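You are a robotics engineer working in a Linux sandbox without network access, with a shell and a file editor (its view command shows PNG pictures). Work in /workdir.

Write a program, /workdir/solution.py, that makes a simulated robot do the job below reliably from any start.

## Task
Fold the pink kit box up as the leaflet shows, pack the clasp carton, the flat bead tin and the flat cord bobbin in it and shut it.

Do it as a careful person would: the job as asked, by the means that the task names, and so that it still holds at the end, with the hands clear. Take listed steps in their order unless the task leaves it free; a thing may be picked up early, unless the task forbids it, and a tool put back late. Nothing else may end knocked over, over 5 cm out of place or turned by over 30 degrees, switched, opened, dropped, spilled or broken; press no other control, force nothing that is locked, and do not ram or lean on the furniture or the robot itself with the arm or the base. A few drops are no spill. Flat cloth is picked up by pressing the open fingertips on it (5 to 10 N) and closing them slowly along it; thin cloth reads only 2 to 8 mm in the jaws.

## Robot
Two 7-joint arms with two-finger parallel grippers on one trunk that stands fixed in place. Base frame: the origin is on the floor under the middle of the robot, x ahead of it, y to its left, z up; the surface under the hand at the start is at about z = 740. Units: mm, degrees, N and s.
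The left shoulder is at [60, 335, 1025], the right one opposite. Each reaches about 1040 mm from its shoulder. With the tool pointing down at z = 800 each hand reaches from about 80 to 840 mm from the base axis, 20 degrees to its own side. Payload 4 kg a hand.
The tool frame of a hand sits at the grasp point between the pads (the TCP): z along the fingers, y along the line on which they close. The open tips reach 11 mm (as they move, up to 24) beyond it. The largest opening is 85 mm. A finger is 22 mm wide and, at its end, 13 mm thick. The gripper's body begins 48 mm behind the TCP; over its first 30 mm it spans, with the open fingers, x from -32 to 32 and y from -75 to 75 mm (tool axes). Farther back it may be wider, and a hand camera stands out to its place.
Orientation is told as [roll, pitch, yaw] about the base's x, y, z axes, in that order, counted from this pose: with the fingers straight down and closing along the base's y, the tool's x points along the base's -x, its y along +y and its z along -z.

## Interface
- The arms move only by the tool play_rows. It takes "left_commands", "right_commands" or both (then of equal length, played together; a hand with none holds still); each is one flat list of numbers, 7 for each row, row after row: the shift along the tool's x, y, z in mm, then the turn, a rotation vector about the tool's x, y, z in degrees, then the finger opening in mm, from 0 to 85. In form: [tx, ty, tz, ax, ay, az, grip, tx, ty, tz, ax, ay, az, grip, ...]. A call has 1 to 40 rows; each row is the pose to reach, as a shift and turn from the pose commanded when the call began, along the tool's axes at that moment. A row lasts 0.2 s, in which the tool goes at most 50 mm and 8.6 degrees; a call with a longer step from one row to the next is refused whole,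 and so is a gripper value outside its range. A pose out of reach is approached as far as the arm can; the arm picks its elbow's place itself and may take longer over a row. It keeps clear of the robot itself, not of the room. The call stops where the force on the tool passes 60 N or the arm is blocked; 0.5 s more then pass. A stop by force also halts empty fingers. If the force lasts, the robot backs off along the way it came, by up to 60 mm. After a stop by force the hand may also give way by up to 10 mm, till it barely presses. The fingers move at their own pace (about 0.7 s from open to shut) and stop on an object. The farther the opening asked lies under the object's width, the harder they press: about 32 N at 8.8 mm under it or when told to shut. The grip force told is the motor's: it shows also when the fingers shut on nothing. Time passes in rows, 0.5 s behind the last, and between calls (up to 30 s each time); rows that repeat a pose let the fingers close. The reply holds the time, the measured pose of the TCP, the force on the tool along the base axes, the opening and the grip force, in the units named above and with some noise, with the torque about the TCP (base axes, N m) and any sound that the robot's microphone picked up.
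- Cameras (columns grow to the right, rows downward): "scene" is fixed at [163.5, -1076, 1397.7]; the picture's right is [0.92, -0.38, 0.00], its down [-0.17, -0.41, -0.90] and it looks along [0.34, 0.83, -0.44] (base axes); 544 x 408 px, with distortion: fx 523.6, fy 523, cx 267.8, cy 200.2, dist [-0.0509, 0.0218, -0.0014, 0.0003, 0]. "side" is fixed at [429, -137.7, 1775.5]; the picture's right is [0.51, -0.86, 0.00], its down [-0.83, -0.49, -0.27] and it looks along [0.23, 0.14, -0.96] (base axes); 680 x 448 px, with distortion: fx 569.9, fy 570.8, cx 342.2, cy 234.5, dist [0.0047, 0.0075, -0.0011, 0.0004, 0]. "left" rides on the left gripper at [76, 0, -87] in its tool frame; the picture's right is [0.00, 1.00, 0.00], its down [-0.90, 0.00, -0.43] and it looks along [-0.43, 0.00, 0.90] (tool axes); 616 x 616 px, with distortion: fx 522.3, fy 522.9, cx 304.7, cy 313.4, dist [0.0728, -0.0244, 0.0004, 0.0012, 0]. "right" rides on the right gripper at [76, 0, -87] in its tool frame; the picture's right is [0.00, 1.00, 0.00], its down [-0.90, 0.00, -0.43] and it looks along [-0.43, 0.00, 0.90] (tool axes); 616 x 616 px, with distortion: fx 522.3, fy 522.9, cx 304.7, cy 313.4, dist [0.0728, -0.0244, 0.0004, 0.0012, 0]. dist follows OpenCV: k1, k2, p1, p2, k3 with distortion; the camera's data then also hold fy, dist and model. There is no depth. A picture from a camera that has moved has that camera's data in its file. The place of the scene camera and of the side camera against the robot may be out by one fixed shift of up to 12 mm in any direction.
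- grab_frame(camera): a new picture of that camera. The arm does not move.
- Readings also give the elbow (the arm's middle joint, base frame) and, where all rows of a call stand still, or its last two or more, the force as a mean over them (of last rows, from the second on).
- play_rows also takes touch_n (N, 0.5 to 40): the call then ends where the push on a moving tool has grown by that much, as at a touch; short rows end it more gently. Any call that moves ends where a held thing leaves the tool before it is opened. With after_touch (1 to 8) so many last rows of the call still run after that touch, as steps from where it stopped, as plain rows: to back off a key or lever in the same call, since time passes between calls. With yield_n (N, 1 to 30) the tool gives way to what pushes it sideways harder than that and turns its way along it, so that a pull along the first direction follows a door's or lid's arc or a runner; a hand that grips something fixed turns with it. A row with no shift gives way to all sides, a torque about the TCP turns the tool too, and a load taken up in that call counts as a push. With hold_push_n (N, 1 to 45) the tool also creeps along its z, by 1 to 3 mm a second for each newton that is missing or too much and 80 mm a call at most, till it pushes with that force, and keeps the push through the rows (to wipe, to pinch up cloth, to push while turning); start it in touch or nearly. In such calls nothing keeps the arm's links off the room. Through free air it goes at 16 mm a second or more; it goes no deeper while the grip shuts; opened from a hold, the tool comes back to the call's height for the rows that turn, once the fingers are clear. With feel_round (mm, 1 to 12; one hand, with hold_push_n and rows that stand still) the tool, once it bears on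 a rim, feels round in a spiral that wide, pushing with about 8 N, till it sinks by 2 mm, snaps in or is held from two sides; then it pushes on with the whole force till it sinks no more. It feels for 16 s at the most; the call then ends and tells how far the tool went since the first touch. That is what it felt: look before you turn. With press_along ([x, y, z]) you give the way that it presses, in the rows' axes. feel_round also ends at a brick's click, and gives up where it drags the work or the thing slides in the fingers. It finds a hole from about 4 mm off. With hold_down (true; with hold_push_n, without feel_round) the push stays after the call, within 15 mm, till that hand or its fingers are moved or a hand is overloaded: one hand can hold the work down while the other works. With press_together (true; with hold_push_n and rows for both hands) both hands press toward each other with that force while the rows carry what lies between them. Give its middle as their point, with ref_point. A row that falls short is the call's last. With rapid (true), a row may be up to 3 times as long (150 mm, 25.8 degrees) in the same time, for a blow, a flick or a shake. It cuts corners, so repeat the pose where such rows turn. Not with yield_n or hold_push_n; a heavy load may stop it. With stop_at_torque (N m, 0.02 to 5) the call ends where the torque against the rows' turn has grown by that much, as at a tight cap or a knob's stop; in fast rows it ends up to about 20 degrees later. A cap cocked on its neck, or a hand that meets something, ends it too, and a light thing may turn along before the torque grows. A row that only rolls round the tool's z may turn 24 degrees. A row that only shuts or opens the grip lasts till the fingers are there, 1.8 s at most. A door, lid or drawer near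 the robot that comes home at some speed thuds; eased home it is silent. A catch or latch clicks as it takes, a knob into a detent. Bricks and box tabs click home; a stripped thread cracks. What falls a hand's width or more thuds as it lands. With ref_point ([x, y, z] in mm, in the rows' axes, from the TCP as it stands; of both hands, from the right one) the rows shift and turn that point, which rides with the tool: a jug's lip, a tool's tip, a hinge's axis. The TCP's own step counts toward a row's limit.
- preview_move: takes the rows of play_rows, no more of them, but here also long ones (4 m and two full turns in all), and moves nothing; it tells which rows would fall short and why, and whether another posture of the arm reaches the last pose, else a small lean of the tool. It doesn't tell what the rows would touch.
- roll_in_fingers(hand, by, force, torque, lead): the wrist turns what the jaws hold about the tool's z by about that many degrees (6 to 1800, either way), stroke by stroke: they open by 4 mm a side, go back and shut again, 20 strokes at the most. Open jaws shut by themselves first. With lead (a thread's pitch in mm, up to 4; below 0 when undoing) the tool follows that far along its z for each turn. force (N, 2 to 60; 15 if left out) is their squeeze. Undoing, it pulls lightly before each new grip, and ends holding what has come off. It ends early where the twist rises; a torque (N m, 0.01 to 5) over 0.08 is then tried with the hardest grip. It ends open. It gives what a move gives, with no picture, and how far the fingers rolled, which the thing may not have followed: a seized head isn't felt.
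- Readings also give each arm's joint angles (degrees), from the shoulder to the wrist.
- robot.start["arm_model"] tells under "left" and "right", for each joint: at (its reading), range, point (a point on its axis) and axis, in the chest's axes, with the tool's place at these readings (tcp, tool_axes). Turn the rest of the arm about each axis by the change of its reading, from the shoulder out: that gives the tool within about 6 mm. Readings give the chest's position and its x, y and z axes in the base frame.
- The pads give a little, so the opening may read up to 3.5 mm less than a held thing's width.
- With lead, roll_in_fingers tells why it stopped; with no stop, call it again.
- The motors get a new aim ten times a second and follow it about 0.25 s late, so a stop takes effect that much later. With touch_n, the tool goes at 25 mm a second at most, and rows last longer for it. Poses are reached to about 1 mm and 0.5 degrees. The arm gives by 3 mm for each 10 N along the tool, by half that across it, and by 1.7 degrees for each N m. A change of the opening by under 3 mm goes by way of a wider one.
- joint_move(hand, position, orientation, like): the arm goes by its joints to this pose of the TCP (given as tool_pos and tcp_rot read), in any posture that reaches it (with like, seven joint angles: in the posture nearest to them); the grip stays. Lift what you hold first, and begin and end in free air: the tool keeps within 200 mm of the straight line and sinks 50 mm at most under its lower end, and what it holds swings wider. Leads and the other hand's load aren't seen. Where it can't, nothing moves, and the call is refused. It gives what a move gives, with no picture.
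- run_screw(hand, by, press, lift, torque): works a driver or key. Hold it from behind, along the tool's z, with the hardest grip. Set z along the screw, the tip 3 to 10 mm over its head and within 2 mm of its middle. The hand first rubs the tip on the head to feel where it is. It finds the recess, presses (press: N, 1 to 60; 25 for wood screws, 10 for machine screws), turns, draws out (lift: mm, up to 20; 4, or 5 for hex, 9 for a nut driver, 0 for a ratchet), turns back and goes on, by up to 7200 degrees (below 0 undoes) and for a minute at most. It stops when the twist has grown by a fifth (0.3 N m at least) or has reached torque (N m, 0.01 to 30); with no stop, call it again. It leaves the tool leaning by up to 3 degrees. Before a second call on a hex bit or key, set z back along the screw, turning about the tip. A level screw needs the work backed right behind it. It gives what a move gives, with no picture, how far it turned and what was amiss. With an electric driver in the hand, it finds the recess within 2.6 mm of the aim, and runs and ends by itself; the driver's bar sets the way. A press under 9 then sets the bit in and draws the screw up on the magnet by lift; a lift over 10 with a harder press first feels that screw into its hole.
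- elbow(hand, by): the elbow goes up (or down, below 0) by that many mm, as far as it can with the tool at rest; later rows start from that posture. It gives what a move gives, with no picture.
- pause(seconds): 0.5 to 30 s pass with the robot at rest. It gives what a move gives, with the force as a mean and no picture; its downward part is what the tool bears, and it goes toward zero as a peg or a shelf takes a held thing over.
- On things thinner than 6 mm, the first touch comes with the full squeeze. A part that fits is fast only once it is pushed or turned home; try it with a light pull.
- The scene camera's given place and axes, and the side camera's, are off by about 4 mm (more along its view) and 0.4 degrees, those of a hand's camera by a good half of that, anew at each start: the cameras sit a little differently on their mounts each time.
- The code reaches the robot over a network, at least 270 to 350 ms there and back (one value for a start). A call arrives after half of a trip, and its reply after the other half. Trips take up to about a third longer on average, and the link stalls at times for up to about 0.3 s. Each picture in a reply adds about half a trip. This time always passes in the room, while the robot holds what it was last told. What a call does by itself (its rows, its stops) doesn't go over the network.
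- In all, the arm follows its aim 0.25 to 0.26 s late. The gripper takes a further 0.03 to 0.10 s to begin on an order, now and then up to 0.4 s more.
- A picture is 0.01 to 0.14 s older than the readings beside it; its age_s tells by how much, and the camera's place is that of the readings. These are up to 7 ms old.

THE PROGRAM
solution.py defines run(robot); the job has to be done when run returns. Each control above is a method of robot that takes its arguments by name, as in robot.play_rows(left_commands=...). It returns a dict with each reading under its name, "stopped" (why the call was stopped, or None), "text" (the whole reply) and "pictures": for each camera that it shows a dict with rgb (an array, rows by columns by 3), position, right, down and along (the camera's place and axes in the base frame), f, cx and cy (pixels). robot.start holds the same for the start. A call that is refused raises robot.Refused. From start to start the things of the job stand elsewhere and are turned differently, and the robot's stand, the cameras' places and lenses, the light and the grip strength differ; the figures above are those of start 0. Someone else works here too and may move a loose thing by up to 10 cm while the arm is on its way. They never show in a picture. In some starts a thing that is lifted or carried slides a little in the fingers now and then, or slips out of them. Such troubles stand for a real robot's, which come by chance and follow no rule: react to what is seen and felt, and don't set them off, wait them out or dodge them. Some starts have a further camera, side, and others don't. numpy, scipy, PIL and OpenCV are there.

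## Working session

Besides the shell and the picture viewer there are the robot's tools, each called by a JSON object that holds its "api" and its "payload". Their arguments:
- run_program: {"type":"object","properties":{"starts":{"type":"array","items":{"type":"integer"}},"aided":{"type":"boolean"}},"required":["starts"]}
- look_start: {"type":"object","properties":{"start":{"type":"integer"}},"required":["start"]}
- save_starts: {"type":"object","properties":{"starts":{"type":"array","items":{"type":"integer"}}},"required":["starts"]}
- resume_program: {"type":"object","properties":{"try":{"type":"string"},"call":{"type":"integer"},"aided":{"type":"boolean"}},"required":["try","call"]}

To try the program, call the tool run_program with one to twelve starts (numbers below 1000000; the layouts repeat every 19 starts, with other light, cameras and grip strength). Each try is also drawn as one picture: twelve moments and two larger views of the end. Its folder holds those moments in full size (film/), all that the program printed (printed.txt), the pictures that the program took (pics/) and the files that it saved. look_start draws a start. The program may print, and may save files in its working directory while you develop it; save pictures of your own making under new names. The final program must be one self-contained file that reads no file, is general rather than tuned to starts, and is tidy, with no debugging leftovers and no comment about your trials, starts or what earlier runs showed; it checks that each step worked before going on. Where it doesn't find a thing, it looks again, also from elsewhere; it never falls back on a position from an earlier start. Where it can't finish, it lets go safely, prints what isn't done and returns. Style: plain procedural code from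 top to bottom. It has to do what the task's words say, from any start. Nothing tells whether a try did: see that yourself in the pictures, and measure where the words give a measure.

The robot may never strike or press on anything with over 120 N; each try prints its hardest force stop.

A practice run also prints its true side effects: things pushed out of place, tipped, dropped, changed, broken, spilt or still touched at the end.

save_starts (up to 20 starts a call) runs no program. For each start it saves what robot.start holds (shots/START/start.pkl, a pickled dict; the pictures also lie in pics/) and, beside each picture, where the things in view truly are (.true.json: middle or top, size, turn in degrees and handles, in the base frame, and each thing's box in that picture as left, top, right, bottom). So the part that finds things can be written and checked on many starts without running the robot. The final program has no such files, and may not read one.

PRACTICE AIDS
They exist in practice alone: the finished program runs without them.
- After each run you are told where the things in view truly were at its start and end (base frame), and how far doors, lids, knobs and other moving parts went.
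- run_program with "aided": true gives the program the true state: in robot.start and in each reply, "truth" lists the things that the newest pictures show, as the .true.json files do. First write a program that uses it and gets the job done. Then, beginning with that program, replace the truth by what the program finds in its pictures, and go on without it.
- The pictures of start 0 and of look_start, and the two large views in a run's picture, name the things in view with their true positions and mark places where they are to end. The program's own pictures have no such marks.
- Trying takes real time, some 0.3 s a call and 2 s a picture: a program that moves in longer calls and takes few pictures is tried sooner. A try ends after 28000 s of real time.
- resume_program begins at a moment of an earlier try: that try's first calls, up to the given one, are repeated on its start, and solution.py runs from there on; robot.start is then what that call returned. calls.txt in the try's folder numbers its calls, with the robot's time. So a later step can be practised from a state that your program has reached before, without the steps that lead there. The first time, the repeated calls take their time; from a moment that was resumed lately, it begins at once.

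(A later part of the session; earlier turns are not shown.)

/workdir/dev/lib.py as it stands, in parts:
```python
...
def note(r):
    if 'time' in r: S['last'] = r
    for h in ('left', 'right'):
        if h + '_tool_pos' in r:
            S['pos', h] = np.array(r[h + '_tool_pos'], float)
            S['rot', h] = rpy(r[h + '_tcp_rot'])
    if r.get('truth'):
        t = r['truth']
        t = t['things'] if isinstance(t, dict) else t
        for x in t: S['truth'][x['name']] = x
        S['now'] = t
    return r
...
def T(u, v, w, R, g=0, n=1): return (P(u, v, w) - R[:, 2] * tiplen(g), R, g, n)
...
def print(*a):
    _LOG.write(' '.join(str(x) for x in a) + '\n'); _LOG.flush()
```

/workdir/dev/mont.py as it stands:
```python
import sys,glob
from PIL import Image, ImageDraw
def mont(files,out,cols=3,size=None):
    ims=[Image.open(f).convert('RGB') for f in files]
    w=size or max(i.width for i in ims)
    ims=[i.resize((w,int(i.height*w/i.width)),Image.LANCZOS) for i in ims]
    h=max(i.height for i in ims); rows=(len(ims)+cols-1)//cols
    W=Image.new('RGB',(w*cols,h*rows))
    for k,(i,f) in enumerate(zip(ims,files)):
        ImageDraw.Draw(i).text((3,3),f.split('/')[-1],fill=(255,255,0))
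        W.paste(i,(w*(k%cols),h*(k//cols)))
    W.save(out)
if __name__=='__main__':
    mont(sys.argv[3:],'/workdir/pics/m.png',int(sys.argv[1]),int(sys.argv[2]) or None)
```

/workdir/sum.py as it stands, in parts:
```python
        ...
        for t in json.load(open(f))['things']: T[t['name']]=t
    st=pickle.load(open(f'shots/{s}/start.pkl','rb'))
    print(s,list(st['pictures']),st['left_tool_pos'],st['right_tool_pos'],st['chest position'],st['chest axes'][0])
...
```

```bash
cd /workdir; cat > dev/kin.py <<'E'
import numpy as np, pickle
from scipy.spatial.transform import Rotation as Rot
from scipy.optimize import least_squares
ST=pickle.load(open('/workdir/shots/13/start.pkl','rb')); AM=ST['arm_model']; CH=np.array(ST['chest position'])
R0=np.diag([-1.,1,-1])
def rpy(r): return Rot.from_euler('xyz', r, degrees=True).as_matrix() @ R0
def rod(a,t):
    K=np.array([[0,-a[2],a[1]],[a[2],0,-a[0]],[-a[1],a[0],0]]); return np.eye(3)+np.sin(t)*K+(1-np.cos(t))*K@K
def fk(h,q):
    m=AM[h]; R=np.eye(3); t=np.zeros(3); pts=[]; axs=[]
    for i in range(7):
        p=np.array(m['point'][i]); a=np.array(m['axis'][i]); a=a/np.linalg.norm(a)
        pts.append(R@p+t+CH); axs.append(R@a)
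        Ri=rod(a,np.radians(q[i]-m['at'][i])); t=t+R@(p-Ri@p); R=R@Ri
    return R@np.array(m['tcp'])+t+CH, R@np.array(m['tool_axes']).T, np.array(pts), np.array(axs)
def ik(h,p,R,q0,iters=60,null=0.0):
    q=np.array(q0,float); lo,hi=np.array(AM[h]['range']).T
    for k in range(iters):
        pp,RR,pts,axs=fk(h,q)
        e=np.r_[p-pp,200*Rot.from_matrix(R@RR.T).as_rotvec()]
        if np.linalg.norm(e)<0.2: break
        J=np.vstack([np.cross(axs,pp-pts).T,200*axs.T])
        for _ in range(3):
            dq=np.degrees(J.T@np.linalg.solve(J@J.T+100*np.eye(6),e))
            bad=((q>=hi-1e-6)&(dq>0))|((q<=lo+1e-6)&(dq<0))
            if not bad.any(): break
            J[:,bad]=0
        dq*=min(1,15/np.abs(dq).max()); q=np.clip(q+dq,lo,hi)
    return q,np.linalg.norm(e),pts
if __name__=='__main__':
    np.set_printoptions(precision=0,suppress=True,linewidth=200)
    for x in (420,500,580,680):
      for tilt in (30,45,60,75):
        out=[]
        for az in range(0,360,45): # direction in which the hand's body leans
            z=-np.array([np.sin(np.radians(tilt))*np.cos(np.radians(az)),np.sin(np.radians(tilt))*np.sin(np.radians(az)),np.cos(np.radians(tilt))])
            ax=np.cross([0,0,-1],z); R=rod(ax/np.linalg.norm(ax),np.radians(tilt))@rpy([0,0,150])
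            q0=[-5,33,-42,82,22,73,0]
            q,e,pts=ik('left',np.array([x,0,790]),R,q0)
            out.append(f"{az}:{'X' if e>1 else ''}j6={q[5]:.0f},el={pts[3][2]:.0f}")
        print(x,tilt,*[o.ljust(21) for o in out])
E
python3 dev/kin.py
cat > dev/rect.py <<'E'
import numpy as np, cv2, json
from PIL import Image
def load(f):
    c=json.load(open(f.replace('.png','.json'))); c['rgb']=np.array(Image.open(f).convert('RGB')); return c
def project(c,X):
    d=np.asarray(X,float)-np.array(c['position']); z=d@np.array(c['along']); x=d@np.array(c['right'])/z; y=d@np.array(c['down'])/z
    k1,k2,p1,p2,k3=c['dist']; r=x*x+y*y; k=1+r*(k1+r*(k2+r*k3))
    return np.stack([c['f']*(x*k+2*p1*x*y+p2*(r+2*x*x))+c['cx'],c['fy']*(y*k+p1*(r+2*y*y)+2*p2*x*y)+c['cy']],-1)
def rect(c,ctr,yaw,ur,vr,s,z=743):
    u,v=np.meshgrid(np.arange(ur[0],ur[1],1/s),np.arange(vr[1],vr[0],-1/s)); a=np.radians(yaw)
    X=np.stack([ctr[0]+u*np.cos(a)-v*np.sin(a),ctr[1]+u*np.sin(a)+v*np.cos(a),0*u+z],-1)
    m=project(c,X).astype(np.float32); return cv2.remap(c['rgb'],m[...,0],m[...,1],cv2.INTER_CUBIC)
E
python3 - <<'E'
import sys; sys.path.insert(0,'/workdir/dev')
from rect import *
s=4
a=rect(load('/workdir/runs/003_start13/pics/002_right.png'),(500,36),-86,(-10,250),(-135,300),s)
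b=rect(load('/workdir/runs/003_start13/pics/005_right.png'),(500,36),-86,(-10,250),(-135,300),s)
c=rect(load('/workdir/runs/002_start0/pics/002_right.png'),(551,30),-54,(-10,250),(-135,300),s)
b[:int(240*s)]=c[:int(240*s)]
for im in (a,b):
    for u in range(0,250,20):
        cv2.line(im,((u+10)*s,0),((u+10)*s,im.shape[0]),(255,255,255),1); cv2.putText(im,str(u),((u+10)*s+2,14),0,.5,(0,0,0))
    for v in range(-120,300,20):
        cv2.line(im,(0,(300-v)*s),(im.shape[1],(300-v)*s),(255,255,255),1); cv2.putText(im,str(v),(2,(300-v)*s-2),0,.5,(0,0,0))
Image.fromarray(np.hstack([a,b])).save('/workdir/pics/m.png')
E
```

```text
420 30 0:j6=79,el=1208       45:j6=49,el=1246      90:j6=11,el=1302      135:j6=-17,el=1360    180:j6=23,el=1349     225:j6=61,el=1297     270:j6=84,el=1234     315:j6=92,el=1197    
420 45 0:j6=98,el=1136       45:j6=56,el=1187      90:j6=2,el=1224       135:j6=-50,el=1322    180:j6=42,el=1318     225:j6=73,el=1258     270:j6=102,el=1167    315:j6=117,el=1101   
420 60 0:Xj6=117,el=1053     45:j6=66,el=1117      90:j6=1,el=1096       135:j6=-92,el=978     180:j6=65,el=1257     225:j6=85,el=1204     270:j6=117,el=1084    315:Xj6=117,el=1110  
420 75 0:Xj6=117,el=1027     45:j6=76,el=1043      90:j6=8,el=952        135:j6=-98,el=923     180:j6=85,el=1175     225:j6=96,el=1139     270:Xj6=117,el=1025   315:Xj6=117,el=1110  
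500 30 0:j6=94,el=1155       45:j6=62,el=1209      90:j6=23,el=1268      135:j6=-7,el=1346     180:j6=22,el=1334     225:j6=62,el=1276     270:j6=90,el=1195     315:j6=105,el=1134   
500 45 0:Xj6=117,el=1065     45:j6=70,el=1151      90:j6=15,el=1199      135:j6=-39,el=1321    180:j6=33,el=1310     225:j6=72,el=1242     270:j6=109,el=1114    315:Xj6=117,el=1090  
500 60 0:Xj6=117,el=1055     45:j6=81,el=1083      90:j6=14,el=1088      135:j6=-70,el=1248    180:j6=59,el=1258     225:j6=82,el=1191     270:Xj6=117,el=1030   315:Xj6=117,el=1093  
500 75 0:Xj6=117,el=1033     45:j6=93,el=1010      90:j6=20,el=961       135:j6=-95,el=1132    180:j6=82,el=1181     225:j6=93,el=1127     270:Xj6=117,el=1003   315:Xj6=117,el=1096  
580 30 0:Xj6=117,el=1052     45:j6=77,el=1158      90:j6=35,el=1230      135:j6=5,el=1315      180:j6=25,el=1312     225:j6=65,el=1244     270:j6=100,el=1127    315:Xj6=117,el=1056  
580 45 0:Xj6=117,el=1047     45:j6=89,el=1093      90:j6=28,el=1171      135:j6=-27,el=1308    180:j6=22,el=1291     225:j6=72,el=1215     270:Xj6=117,el=1022   315:Xj6=117,el=1067  
580 60 0:Xj6=117,el=1040     45:j6=106,el=1009     90:j6=27,el=1077      135:j6=-55,el=1252    180:j6=52,el=1253     225:j6=80,el=1167     270:Xj6=117,el=1006   315:Xj6=117,el=1072  
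580 75 0:Xj6=117,el=1025     45:Xj6=117,el=947     90:j6=32,el=969       135:j6=-77,el=1157    180:j6=76,el=1184     225:j6=90,el=1104     270:Xj6=117,el=977    315:Xj6=117,el=1072  
680 30 0:Xj6=108,el=1054     45:Xj6=101,el=1050    90:j6=52,el=1170      135:j6=20,el=1258     180:j6=32,el=1268     225:j6=72,el=1181     270:Xj6=103,el=1054   315:Xj6=109,el=1056  
680 45 0:Xj6=112,el=1044     45:Xj6=102,el=1025    90:j6=46,el=1127      135:j6=-11,el=1267    180:j6=9,el=1253      225:j6=74,el=1159     270:Xj6=107,el=1029   315:Xj6=113,el=1049  
680 60 0:Xj6=116,el=1029     45:Xj6=107,el=990     90:j6=45,el=1055      135:j6=-37,el=1230    180:j6=41,el=1235     225:j6=80,el=1115     270:Xj6=110,el=996    315:Xj6=117,el=1042  
680 75 0:Xj6=117,el=1016     45:Xj6=108,el=955     90:j6=49,el=971       135:j6=-57,el=1151    180:j6=67,el=1177     225:j6=88,el=1049     270:Xj6=111,el=970    315:Xj6=117,el=1041  
```

View /workdir/pics/m.png

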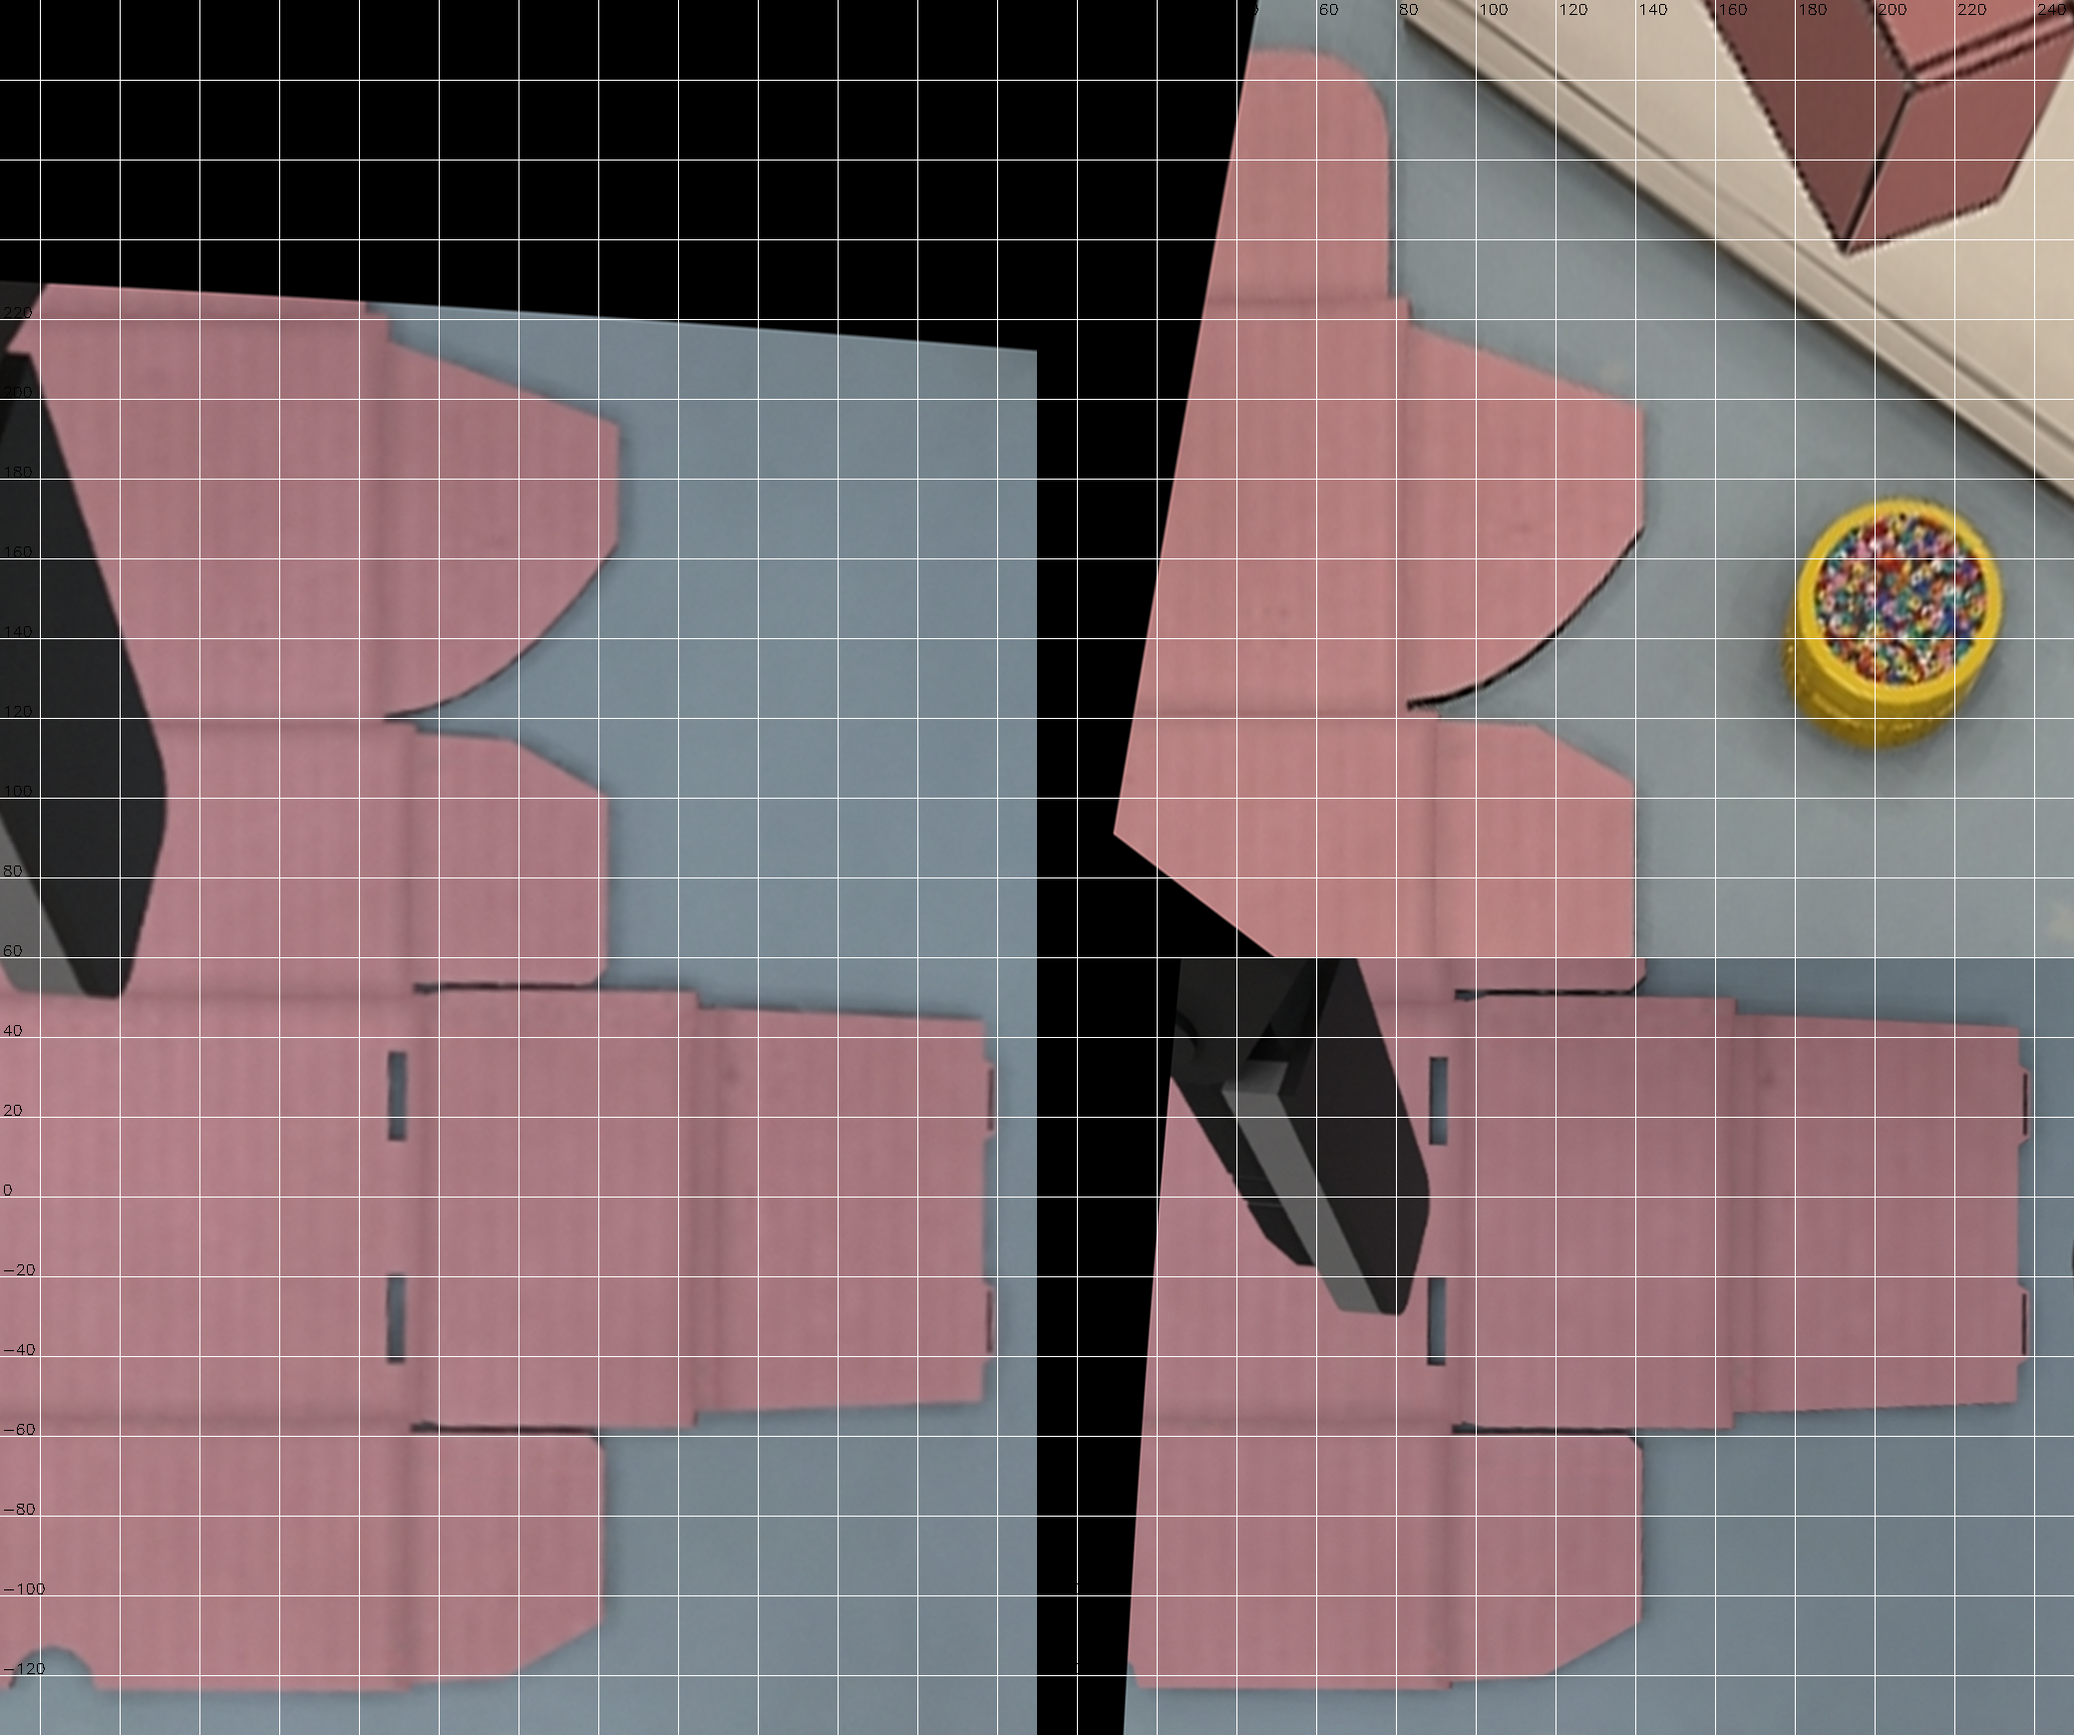

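```bash
cd /workdir; python3 - <<'E'
import sys,pickle; sys.path.insert(0,'/workdir/dev')
from rect import *
outs=[]
for s,h,plane in ((4,'right','xz'),(13,'right','xz'),(17,'left','xz'),(8,'right','yz')):
    st=pickle.load(open(f'shots/{s}/start.pkl','rb')); c=st['pictures']['scene']; p=np.array(st[h+'_tool_pos'])
    k=2
    a,b=np.meshgrid(np.arange(-120,120,1/k),np.arange(300,-40,-1/k))
    X=p+np.stack([a,0*a,b],-1) if plane=='xz' else p+np.stack([0*a,-a,b],-1)
    m=project(c,X).astype(np.float32); im=cv2.remap(c['rgb'],m[...,0],m[...,1],cv2.INTER_CUBIC)
    im=(255*(im/255.)**0.55).astype(np.uint8)
    for u in range(-120,120,20): cv2.line(im,((u+120)*k,0),((u+120)*k,im.shape[0]),(255,255,0) if u else (255,0,0),1); cv2.putText(im,str(u),((u+120)*k+1,12),0,.35,(0,0,255))
    for v in range(-20,300,20): cv2.line(im,(0,(300-v)*k),(im.shape[1],(300-v)*k),(255,255,0) if v else (255,0,0),1); cv2.putText(im,str(v),(1,(300-v)*k-1),0,.35,(0,0,255))
    print(s,c['position']-p); outs.append(im)
Image.fromarray(np.hstack(outs)).save('/workdir/pics/m.png')
E
```

```text
4 [ -44.1 -575.8  227.8]
13 [-210.5 -515.7   23.7]
17 [-208.3  615.1   18. ]
8 [-557.4 -352.7   74.4]
```

View /workdir/pics/m.png

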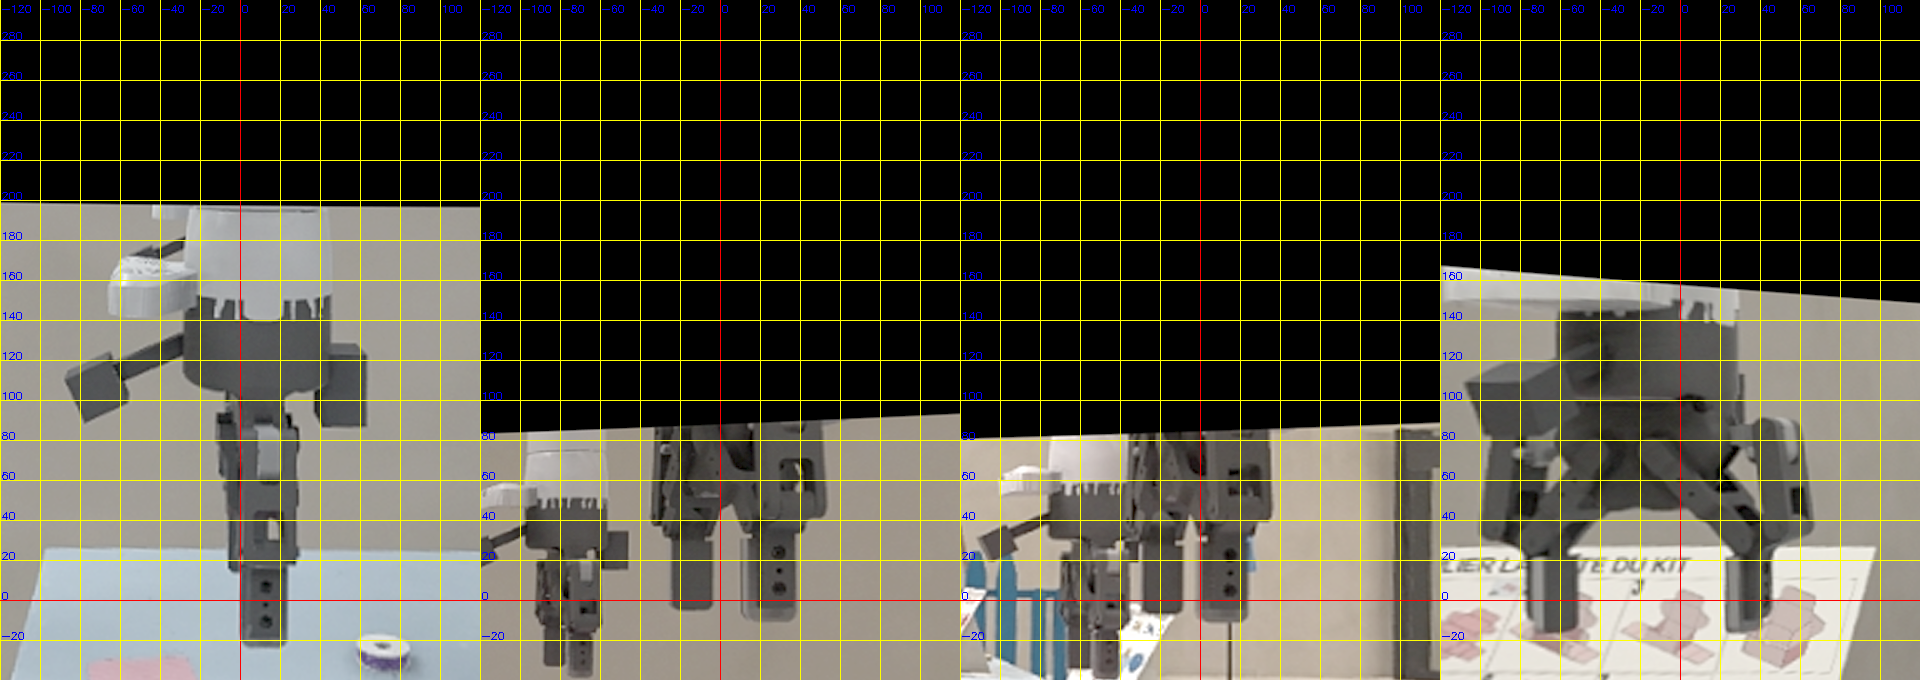

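```bash
cd /workdir; cat > dev/lib.py <<'E'
import numpy as np, cv2, time, json
from scipy.spatial.transform import Rotation as Rot
from PIL import Image
np.set_printoptions(precision=1, suppress=True, linewidth=200)
_LOG = open('log.txt', 'w')
def print(*a):
    _LOG.write(' '.join(str(x) for x in a) + '\n'); _LOG.flush()
R0 = np.diag([-1.0, 1.0, -1.0])
S = {}
HANDS = ('left', 'right')
sin = lambda a: np.sin(np.radians(a))
cos = lambda a: np.cos(np.radians(a))
def rpy(r): return Rot.from_euler('xyz', r, degrees=True).as_matrix() @ R0
def turn(v): return Rot.from_rotvec(np.asarray(v, float), degrees=True).as_matrix()
def tiplen(g): return float(np.interp(g, [0, 20, 40, 60, 85], [24, 23.4, 21.4, 18, 11]))
def axes(lu, lv, cam): return turn([-lv, lu, 0]) @ turn([0, 0, cam + 180]) @ R0
def to_base(q):
    R = S['B'] @ axes(*q[3:6]); return S['O'] + S['B'] @ np.asarray(q[:3], float) - R[:, 2] * tiplen(q[6]), R
def from_base(p, R, g, near):
    Rb = S['B'].T @ R; up = -Rb[:, 2]; s = np.hypot(up[0], up[1])
    lean = up[:2] / max(s, 1e-9) * np.degrees(np.arctan2(s, up[2]))
    x = turn([lean[1], -lean[0], 0]) @ Rb[:, 0]; cam = np.degrees(np.arctan2(x[1], x[0]))
    cam = near + (cam - near + 180) % 360 - 180
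    return np.r_[S['B'].T @ (p + R[:, 2] * tiplen(g) - S['O']), lean, cam, g]
def inv(p): return S['B'].T @ (np.asarray(p, float) - S['O'])
def note(r):
    if 'time' in r: S['last'] = r
    if r.get('truth'):
        for x in r['truth']: S['truth'][x['name']] = x
        S['now'] = r['truth']
    return r
def meas(h):
    r = S['last']; return np.array(r[h + '_tool_pos'], float), rpy(r[h + '_tcp_rot'])
def setbox(c=None, yaw=None):
    if c is None:
        b = S['truth']['pink kit box']; c = b['centre']; yaw = b['yaw']
    S['B'] = turn([0, 0, yaw]); S['O'] = np.array([c[0], c[1], 740.0])
    for h in HANDS:
        S['q', h] = from_base(*S['cmd', h], S['q', h][6], S['q', h][5])
def begin(robot, q=None):
    S['robot'] = robot; S['truth'] = {}
    note(robot.start)
    for h in HANDS:
        S['cmd', h] = meas(h)
        j7 = robot.start[h + '_joint angles'][6]
        S['q', h] = np.array([0, 0, 0, 0, 0, (45 - j7) if h == 'left' else (135 + j7), np.clip(robot.start[h + '_grip_width'], 0, 85)], float)
def Q(u, v, w, lu, lv, cam, g=0, n=1): return [u, v, w, lu, lv, cam, g, n]
def mir(q): return [-q[0], q[1], q[2], -q[3], q[4], 180 - q[5]] + list(q[6:])
def expand(h, pts, v, w):
    q = S['q', h]; out = []
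    for t in pts:
        if np.isscalar(t): out += [q] * t; continue
        q2 = np.array([a if b is None else b for a, b in zip(q, t[:7])], float)
        n = max(1, t[7] if len(t) > 7 else 1)
        while True:
            seg = [q + (q2 - q) * i / n for i in range(n + 1)]; ps = [to_base(x) for x in seg]
            if all(np.linalg.norm(a[0] - b[0]) <= v and Rot.from_matrix(a[1].T @ b[1]).magnitude() <= np.radians(w) for a, b in zip(ps, ps[1:])): break
            n += 1
        out += seg[1:]; q = q2
    return out
def move(left=None, right=None, v=45, w=8.4, **kw):
    rows = {h: expand(h, pts, v, w) for h, pts in (('left', left), ('right', right)) if pts is not None}
    n = max(len(x) for x in rows.values())
    for h in rows: rows[h] += [rows[h][-1]] * (n - len(rows[h]))
    for a in range(0, n, 40):
        args = {}
        for h in rows:
            p0, Rc = S['cmd', h]; flat = []
            for q in rows[h][a:a + 40]:
                p, R = to_base(q)
                flat += list(Rc.T @ (p - p0)) + list(Rot.from_matrix(Rc.T @ R).as_rotvec(degrees=True)) + [q[6]]
            args[h + '_commands'] = [round(float(x), 3) for x in flat]
        r = note(S['robot'].play_rows(**args, **kw))
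        for h in rows:
            q = S['q', h] = rows[h][a:a + 40][-1]; S['cmd', h] = to_base(q)
            if r['stopped'] or h + ' hand out of reach' in r['text']:
                S['cmd', h] = meas(h); S['q', h] = from_base(*meas(h), q[6], q[5])
        for l in r['text'].split('\n'):
            if any(k in l for k in ('reach', 'leant', 'sound', 'heard', 'click', 'clear', 'stopped')): print('    !!', l[:170])
        if r['stopped']: break
    return r
def grab(c): return note(S['robot'].grab_frame(camera=c))['pictures'][c]
def pause(s): return note(S['robot'].pause(seconds=s))
def at(h): return from_base(*meas(h), S['last'][h + '_grip_width'], S['q', h][5])
def force(h): return S['B'].T @ np.array(S['last'][h + '_ft_force'])
def ang(n): return S['truth']['pink kit box ' + n]['now']
def angles():
    ab = lambda n: ''.join(w[0] for w in n[13:].split()) if n[13:] != 'lid' else 'lid'
    s = ' '.join(f"{ab(x['name'])}={x['now']:.0f}" for x in sorted(S.get('now', []), key=lambda x: x['name']) if 'now' in x and abs(x['now']) > 0.6)
    b = S['truth'].get('pink kit box')
    return s + (f" box {inv(b['centre']).round().astype(int)} {b['yaw']:.0f} t{b['tilt']}" if b else '')
def st(tag='', hands=HANDS):
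    r = S['last']
    print(tag, f"t{r['time']:.0f}", *[f"| {h[0]} {at(h)[:3]} F{force(h).round().astype(int)}" + (f" g{r[h+'_grip_width']}" if r[h+'_grip_width']>0.5 else '') for h in hands], '|', angles())
def joints(): print('   J', *[f"{h[0]} {np.array(S['last'][h+'_joint angles']).round().astype(int)} el {np.array(S['last'][h+'_elbow']).round().astype(int)}" for h in HANDS])
E
cat > dev/e3.py <<'E'
def run(robot):
    begin(robot); setbox()
    # picture of the left hand
    move(left=[Q(-30,-20,130,-60,0,0,85)],right=[Q(-60,40,380,0,10,270,85)]); joints(); grab('right')
    move(left=[Q(-30,-20,130,-60,0,0,0),4]); grab('right')
    move(right=[Q(150,-170,300,0,0,270,0)])
    U=25
    move(left=[Q(U,-15,100,0,30,90),Q(U,-15,15,0,30,90),Q(U,-15,-6,0,30,90,n=4)],right=[Q(U,-200,120,0,0,270)]); st('above'); joints()
    grab('side')
    push=8
    move(right=[Q(U,-140,40,0,0,270),Q(U,-140,6,0,0,270),Q(U,-137,-0.8,0,0,270,n=2),Q(U,-133+push,-0.8,0,0,270,n=4),2]); st()
    move(right=[Q(U,-65-(68-push)*cos(a),(68-push)*sin(a),0,0,270,n=2) for a in range(5,51,5)]); st()
    move(right=[Q(U,-160,50,0,0,270),Q(U,-160,60,0,-50,90)]); st(); joints()
    def tipat(a,r=52):  # upper corner of the tip on the outside of the wall
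        v=-54-r*cos(a)-1.5*sin(a); w=1.5+r*sin(a)-1.5*cos(a)
        return Q(U,v-11*cos(50),max(w-11*sin(50),10),0,-50,90,n=2)
    move(right=[Q(U,-140,11,0,-50,90),Q(U,-115,11,0,-50,90,n=4),2]); st()
    for top in (70,90,110,120,130,140):
        move(right=[tipat(a) for a in range(max(top-50,30),top+1,10)]+[6]); st(f'top{top}')
        move(right=[tipat(a) for a in range(top-10,top-61,-10)]); st('   off')
        if top in (90,120): pause(20); st('   20s')
    grab('scene')
E
cat dev/lib.py dev/e3.py > solution.py
```

```text
(no output)
```

{"api": "run_program", "payload": {"starts": [13], "aided": true}}

```text
start 13: the program ran to its end; ended at 129 s after 26 calls; force stops 0; side effects: none; picture: runs/009_start13/film.png
truly, at the start (base frame, mm): pink kit box middle [500.0, 36.0, 741.0], turned -86.0 degrees; clasp carton middle [644.0, -313.0, 748.0], turned -121.0 degrees; pink kit box inside top [504.0, 36.0, 743.0], turned -86.0 degrees; flat bead tin middle [766.0, -217.0, 748.0], turned -59.0 degrees; flat cord bobbin middle [590.0, 268.0, 748.0], turned -104.0 degrees; pink kit box left outer wall middle [491.0, 164.0, 741.0], turned to -0.0 degrees (shut 90.0, open 0.0); pink kit box left wall top middle [489.0, 202.0, 741.0], turned to 0.0 degrees (shut 90.0, open 0.0); pink kit box left inner wall middle [486.0, 239.0, 741.0], turned to 0.0 degrees (shut 90.0, open 0.0); pink kit box left back ear middle [579.0, 155.0, 741.0], turned to 0.0 degrees (shut 90.0, open 0.0); pink kit box left front ear middle [405.0, 144.0, 741.0], turned to -0.0 degrees (shut 90.0, open 0.0); pink kit box left lid wing middle [667.0, 155.0, 741.0], turned to 0.0 degrees (shut 90.0, open 0.0); pink kit box back wall middle [588.0, 42.0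, 741.0], turned to -0.0 degrees (shut 90.0, open 0.0); pink kit box front wall middle [412.0, 30.0, 741.0], turned to 0.0 degrees (shut 90.0, open 0.0); pink kit box lid middle [675.0, 48.0, 741.0], turned to -0.0 degrees (shut 90.0, open 0.0); pink kit box right inner wall middle [513.0, -167.0, 741.0], turned to 0.0 degrees (shut 90.0, open 0.0); pink kit box right wall top middle [510.0, -129.0, 741.0], turned to 0.0 degrees (shut 90.0, open 0.0)
truly, at the end (base frame, mm): pink kit box middle [508.0, 37.0, 742.0], turned -86.0 degrees; clasp carton middle [644.0, -313.0, 748.0], turned -121.0 degrees; pink kit box inside top [512.0, 37.0, 743.0], turned -86.0 degrees; flat bead tin middle [766.0, -217.0, 748.0], turned -59.0 degrees; flat cord bobbin middle [590.0, 268.0, 748.0], turned -104.0 degrees; pink kit box front wall middle [420.0, 30.0, 742.0], turned to -0.0 degrees (shut 90.0, open 0.0); pink kit box left back ear middle [587.0, 156.0, 742.0], turned to 0.0 degrees (shut 90.0, open 0.0); pink kit box back wall middle [597.0, 43.0, 741.0], turned to 0.0 degrees (shut 90.0, open 0.0); pink kit box right front ear middle [429.0, -83.0, 742.0], turned to 0.0 degrees (shut 90.0, open 0.0); pink kit box left outer wall middle [499.0, 164.0, 742.0], turned to -0.0 degrees (shut 90.0, open 0.0); pink kit box left wall top middle [497.0, 202.0, 742.0], turned to -0.0 degrees (shut 90.0, open 0.0); pink kit box left lid wing middle [675.0, 156.0, 742.0], turned to 0.0 degrees (shut 90.0, open 0.0); pink kit box left front ear middle [413.0, 144.0, 742.0], turned to 0.0 degrees (shut 90.0, open 0.0); pink kit box lid middle [683.0, 49.0, 741.0], turned to 0.0 degrees (shut 90.0, open 0.0); pink kit box right outer wall middle [517.0, -91.0, 742.0], turned to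 -0.0 degrees (shut 90.0, open 0.0); pink kit box left inner wall middle [494.0, 239.0, 742.0], turned to -0.0 degrees (shut 90.0, open 0.0)
truly, parts that move: pink kit box left outer wall turns from 90 (shut) to 0 (open) degrees: -0 at the start, -0 to -0 on the way, -0 at the end; pink kit box left wall top turns from 90 (shut) to 0 (open) degrees: 0 at the start, 0 to 0 on the way, -0 at the end; pink kit box left inner wall turns from 90 (shut) to 0 (open) degrees: 0 at the start, 0 to 0 on the way, -0 at the end; pink kit box left back ear turns from 90 (shut) to 0 (open) degrees: 0 at the start, 0 to 0 on the way, 0 at the end; pink kit box left front ear turns from 90 (shut) to 0 (open) degrees: -0 at the start, -0 to -0 on the way, 0 at the end; pink kit box left lid wing turns from 90 (shut) to 0 (open) degrees: 0 at the start, 0 to 0 on the way, 0 at the end; pink kit box back wall turns from 90 (shut) to 0 (open) degrees: -0 at the start, -0 to -0 on the way, 0 at the end; pink kit box front wall turns from 90 (shut) to 0 (open) degrees: 0 at the start, 0 to 0 on the way, -0 at the end
```

```bash
cd /workdir; d=$(ls -d runs/* | tail -1); cat $d/log.txt | cut -c1-250; python3 dev/mont.py 3 616 $(ls $d/pics/*_right.png | tail -n +2) $(ls $d/pics/*_scene.png | tail -1)
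```

```text
    !! right hand out of reach, approached as far as the arm can: row 7 (row 7: joint 6 at its end (1 is at the shoulder); short by 16.0 mm and 1.0 degrees)
   J l [-22  33 -41 103 -12  43 128] el [ 267  417 1380] r [ 28  50 -35  22  23 118 140] el [ 346 -189 1300]
above t16 | l [-80.3  70.5  52.5] F[0 0 0] | r [  23.2 -201.1  118.5] F[-1 -1  0] |  box [0 0 1] -86 t0
   J l [ 23  63 -39  71  63  89 -52] el [ 404  190 1217] r [ 27  30 -37 107  23  50 108] el [ 249 -241 1390]
 t20 | l [-80.   70.4  53. ] F[ 0 -1  1] | r [  23.9 -127.    -0.1] F[ 0 -2  4] |  box [-1  7  2] -86 t0
    !! right hand out of reach, approached as far as the arm can: row 17 (row 17: the arm would meet the other arm; short by 5.0 mm and 0.0 degrees)
 t27 | l [-79.9  70.5  52.9] F[-1  0  0] | r [  24.3 -112.7   36.4] F[0 0 0] |  box [0 8 2] -86 t0
 t38 | l [-79.9  70.5  52.9] F[0 0 0] | r [  24.9 -161.2   60.3] F[ 0 -1  0] |  box [0 8 2] -86 t0
   J l [ 23  63 -39  71  63  89 -52] el [ 409  188 1220] r [  91   44    8  132   96   44 -176] el [  60  -38 1327]
 t41 | l [-80.   70.5  52.9] F[0 0 0] | r [  24.8 -115.8   10.6] F[0 1 0] |  box [0 8 2] -86 t0
top70 t45 | l [-79.9  70.5  52.9] F[0 0 0] | r [ 25.6 -81.1  40.5] F[0 0 0] |  box [0 8 2] -86 t0
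   off t48 | l [-79.9  70.5  52.9] F[0 1 0] | r [  24.8 -113.     9.7] F[1 0 0] |  box [0 8 2] -86 t0
top90 t52 | l [-79.9  70.5  52.9] F[1 0 0] | r [ 25.4 -63.5  45.1] F[0 1 0] |  box [0 8 2] -86 t0
   off t56 | l [-80.   70.5  52.9] F[-1 -1  0] | r [  24.6 -107.8   17.6] F[0 0 0] |  box [0 8 2] -86 t0
   20s t76 | l [-79.9  70.5  52.9] F[0 1 0] | r [  24.7 -107.7   17.8] F[ 1  0 -1] |  box [0 8 2] -86 t0
top110 t81 | l [-79.9  70.5  52.9] F[0 0 0] | r [ 25.1 -45.1  42.3] F[-1  0  0] |  box [0 8 2] -86 t0
   off t84 | l [-80.   70.5  52.9] F[0 0 0] | r [ 24.9 -96.7  31.5] F[0 1 0] |  box [0 8 2] -86 t0
top120 t89 | l [-79.9  70.5  52.9] F[0 1 0] | r [ 24.8 -37.1  38.5] F[-1  0  0] |  box [0 8 2] -86 t0
   off t92 | l [-80.   70.5  52.9] F[0 0 1] | r [ 24.9 -89.5  36.6] F[0 1 0] |  box [0 8 2] -86 t0
   20s t113 | l [-79.9  70.5  52.9] F[-1 -1  1] | r [ 24.8 -89.4  36.4] F[0 0 0] |  box [0 8 2] -86 t0
top130 t117 | l [-79.9  70.5  52.9] F[1 0 0] | r [ 25.5 -29.5  33.4] F[1 0 1] |  box [0 8 2] -86 t0
   off t120 | l [-80.   70.5  52.9] F[0 0 0] | r [ 24.2 -81.5  40.8] F[1 0 0] |  box [0 8 2] -86 t0
top140 t125 | l [-79.9  70.5  52.9] F[0 0 0] | r [ 25.3 -23.8  27.1] F[0 0 1] |  box [0 8 2] -86 t0
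   off t128 | l [-80.   70.5  52.9] F[ 0  0 -1] | r [ 25.6 -73.3  43.2] F[-1 -1  1] |  box [0 8 2] -86 t0
```

View /workdir/pics/m.png

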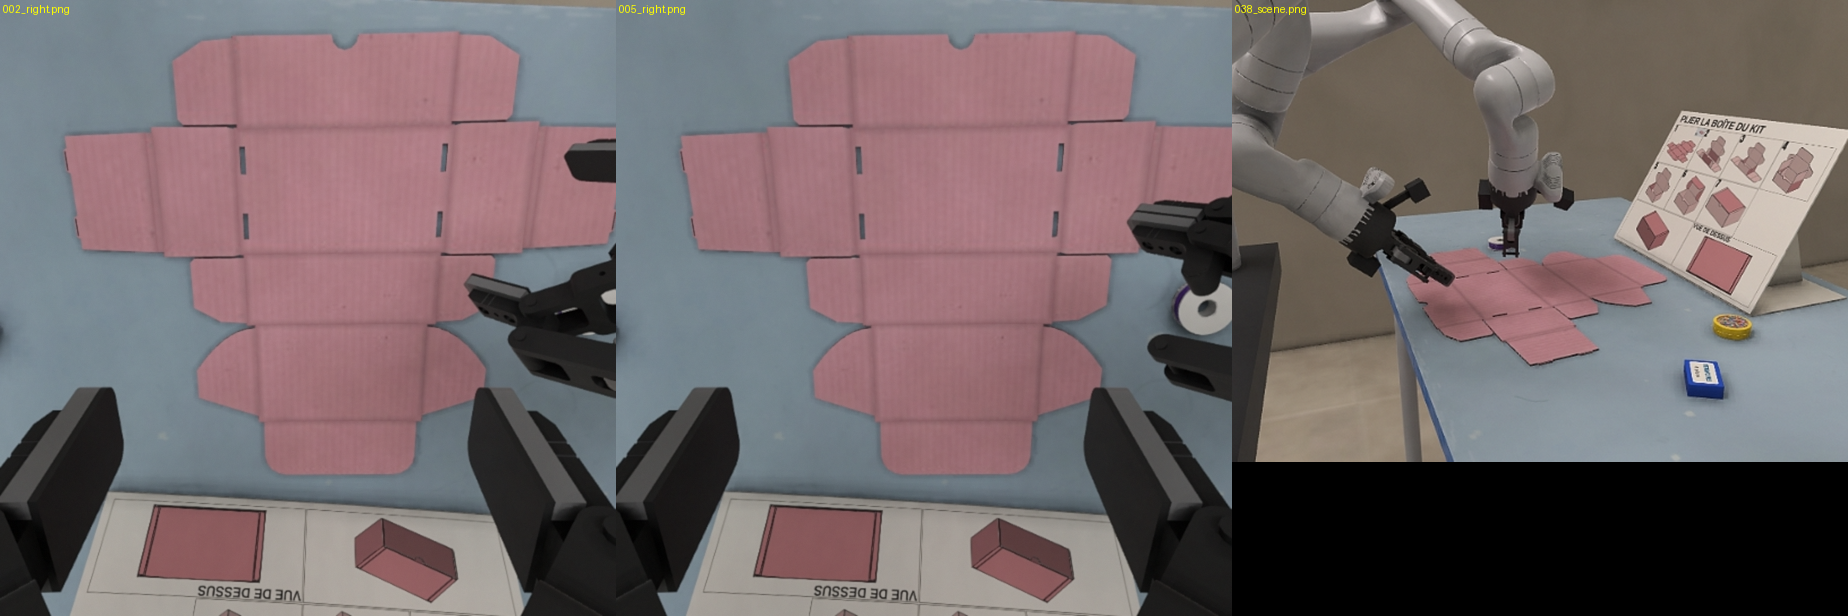

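```bash
cd /workdir; sed -i "s/if r\['stopped'\] or h + ' hand out of reach' in r\['text'\]:/if r['stopped'] or 'out of reach' in r['text']:/; s/        if r\['stopped'\]: break/        if r['stopped'] or 'out of reach' in r['text']: break/" dev/lib.py
cat > dev/e3.py <<'E'
def run(robot):
    begin(robot); setbox()
    U=25
    move(left=[Q(U,20,100,-20,30,90),Q(U,20,15,-20,30,90),Q(U,20,-4,-20,30,90,n=4)],right=[Q(U,-200,120,0,0,270)]); st('above'); joints()
    grab('side')
    push=8
    move(right=[Q(U,-140,40,0,0,270),Q(U,-140,6,0,0,270),Q(U,-137,-0.8,0,0,270,n=2),Q(U,-133+push,-0.8,0,0,270,n=4),2]); st()
    move(right=[Q(U,-65-(68-push)*cos(a),(68-push)*sin(a),0,0,270,n=2) for a in range(5,61,5)]); st()
    move(right=[Q(U,-130,52,0,0,270)]); st(); joints()
    def tipat(a):
        if a<=90: return Q(U,-65-68*cos(a)-1.5*sin(a),68*sin(a)-12,0,0,270,n=2)
        return Q(U,-65-56*cos(a)-1.5*sin(a),1.5+56*sin(a)-1.5*cos(a),0,0,270,n=2)
    for top in (70,90,110,120,130,140):
        move(right=[tipat(a) for a in range(max(top-50,30),top+1,10)]+[6]); st(f'top{top}')
        if top==120: grab('scene')
        move(right=[tipat(a) for a in range(top-10,max(top-61,19),-10)]); st('   off')
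        if top in (90,120): pause(20); st('   20s')
E
cat dev/lib.py dev/e3.py > solution.py
```

```text
(no output)
```

{"api": "run_program", "payload": {"starts": [13], "aided": true}}

```text
start 13: the program ran to its end; ended at 105 s after 20 calls; force stops 0; side effects: kit mailer is still touched; picture: runs/010_start13/film.png
truly, at the start (base frame, mm): pink kit box middle [500.0, 36.0, 741.0], turned -86.0 degrees; clasp carton middle [644.0, -313.0, 748.0], turned -121.0 degrees; pink kit box inside top [504.0, 36.0, 743.0], turned -86.0 degrees; flat bead tin middle [766.0, -217.0, 748.0], turned -59.0 degrees; flat cord bobbin middle [590.0, 268.0, 748.0], turned -104.0 degrees; pink kit box left outer wall middle [491.0, 164.0, 741.0], turned to -0.0 degrees (shut 90.0, open 0.0); pink kit box left wall top middle [489.0, 202.0, 741.0], turned to 0.0 degrees (shut 90.0, open 0.0); pink kit box left inner wall middle [486.0, 239.0, 741.0], turned to 0.0 degrees (shut 90.0, open 0.0); pink kit box left back ear middle [579.0, 155.0, 741.0], turned to 0.0 degrees (shut 90.0, open 0.0); pink kit box left front ear middle [405.0, 144.0, 741.0], turned to -0.0 degrees (shut 90.0, open 0.0); pink kit box left lid wing middle [667.0, 155.0, 741.0], turned to 0.0 degrees (shut 90.0, open 0.0); pink kit box back wall middle [588.0, 42.0, 741.0], turned to -0.0 degrees (shut 90.0, open 0.0); pink kit box front wall middle [412.0, 30.0, 741.0], turned to 0.0 degrees (shut 90.0, open 0.0); pink kit box lid middle [675.0, 48.0, 741.0], turned to -0.0 degrees (shut 90.0, open 0.0); pink kit box right inner wall middle [513.0, -167.0, 741.0], turned to 0.0 degrees (shut 90.0, open 0.0); pink kit box right wall top middle [510.0, -129.0, 741.0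], turned to 0.0 degrees (shut 90.0, open 0.0)
truly, at the end (base frame, mm): pink kit box middle [504.0, 35.0, 741.0], turned -87.0 degrees; clasp carton middle [644.0, -313.0, 748.0], turned -121.0 degrees; pink kit box inside top [508.0, 35.0, 743.0], turned -87.0 degrees; flat bead tin middle [766.0, -217.0, 748.0], turned -59.0 degrees; flat cord bobbin middle [590.0, 268.0, 748.0], turned -104.0 degrees; pink kit box back wall middle [593.0, 40.0, 742.0], turned to 0.0 degrees (shut 90.0, open 0.0); pink kit box front wall middle [416.0, 29.0, 743.0], turned to 2.9 degrees (shut 90.0, open 0.0); pink kit box right back ear middle [598.0, -74.0, 742.0], turned to 0.0 degrees (shut 90.0, open 0.0); pink kit box right front ear middle [424.0, -84.0, 743.0], turned to 0.0 degrees (shut 90.0, open 0.0); pink kit box right outer wall middle [512.0, -93.0, 742.0], turned to 0.2 degrees (shut 90.0, open 0.0); pink kit box left back ear middle [584.0, 154.0, 742.0], turned to 0.0 degrees (shut 90.0, open 0.0); pink kit box lid middle [679.0, 45.0, 742.0], turned to -0.0 degrees (shut 90.0, open 0.0); pink kit box left outer wall middle [496.0, 162.0, 742.0], turned to 0.1 degrees (shut 90.0, open 0.0); pink kit box right wall top middle [514.0, -131.0, 742.0], turned to -0.0 degrees (shut 90.0, open 0.0); pink kit box left front ear middle [410.0, 143.0, 743.0], turned to -0.0 degrees (shut 90.0, open 0.0); pink kit box right lid wing middle [686.0, -62.0, 742.0], turned to -0.0 degrees (shut 90.0, open 0.0)
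truly, parts that move: pink kit box left outer wall turns from 90 (shut) to 0 (open) degrees: -0 at the start, -0 to 0.1 on the way, 0.1 at the end; pink kit box left wall top turns from 90 (shut) to 0 (open) degrees: 0 at the start, 0 to 0 on the way, 0 at the end; pink kit box left inner wall turns from 90 (shut) to 0 (open) degrees: 0 at the start, 0 to 0 on the way, 0 at the end; pink kit box left back ear turns from 90 (shut) to 0 (open) degrees: 0 at the start, 0 to 0 on the way, 0 at the end; pink kit box left front ear turns from 90 (shut) to 0 (open) degrees: -0 at the start, -0 to -0 on the way, -0 at the end; pink kit box left lid wing turns from 90 (shut) to 0 (open) degrees: 0 at the start, 0 to 0 on the way, 0 at the end; pink kit box back wall turns from 90 (shut) to 0 (open) degrees: -0 at the start, -0 to -0 on the way, 0 at the end; pink kit box front wall turns from 90 (shut) to 0 (open) degrees: 0 at the start, 0 to 2.9 on the way, 2.9 at the end
```

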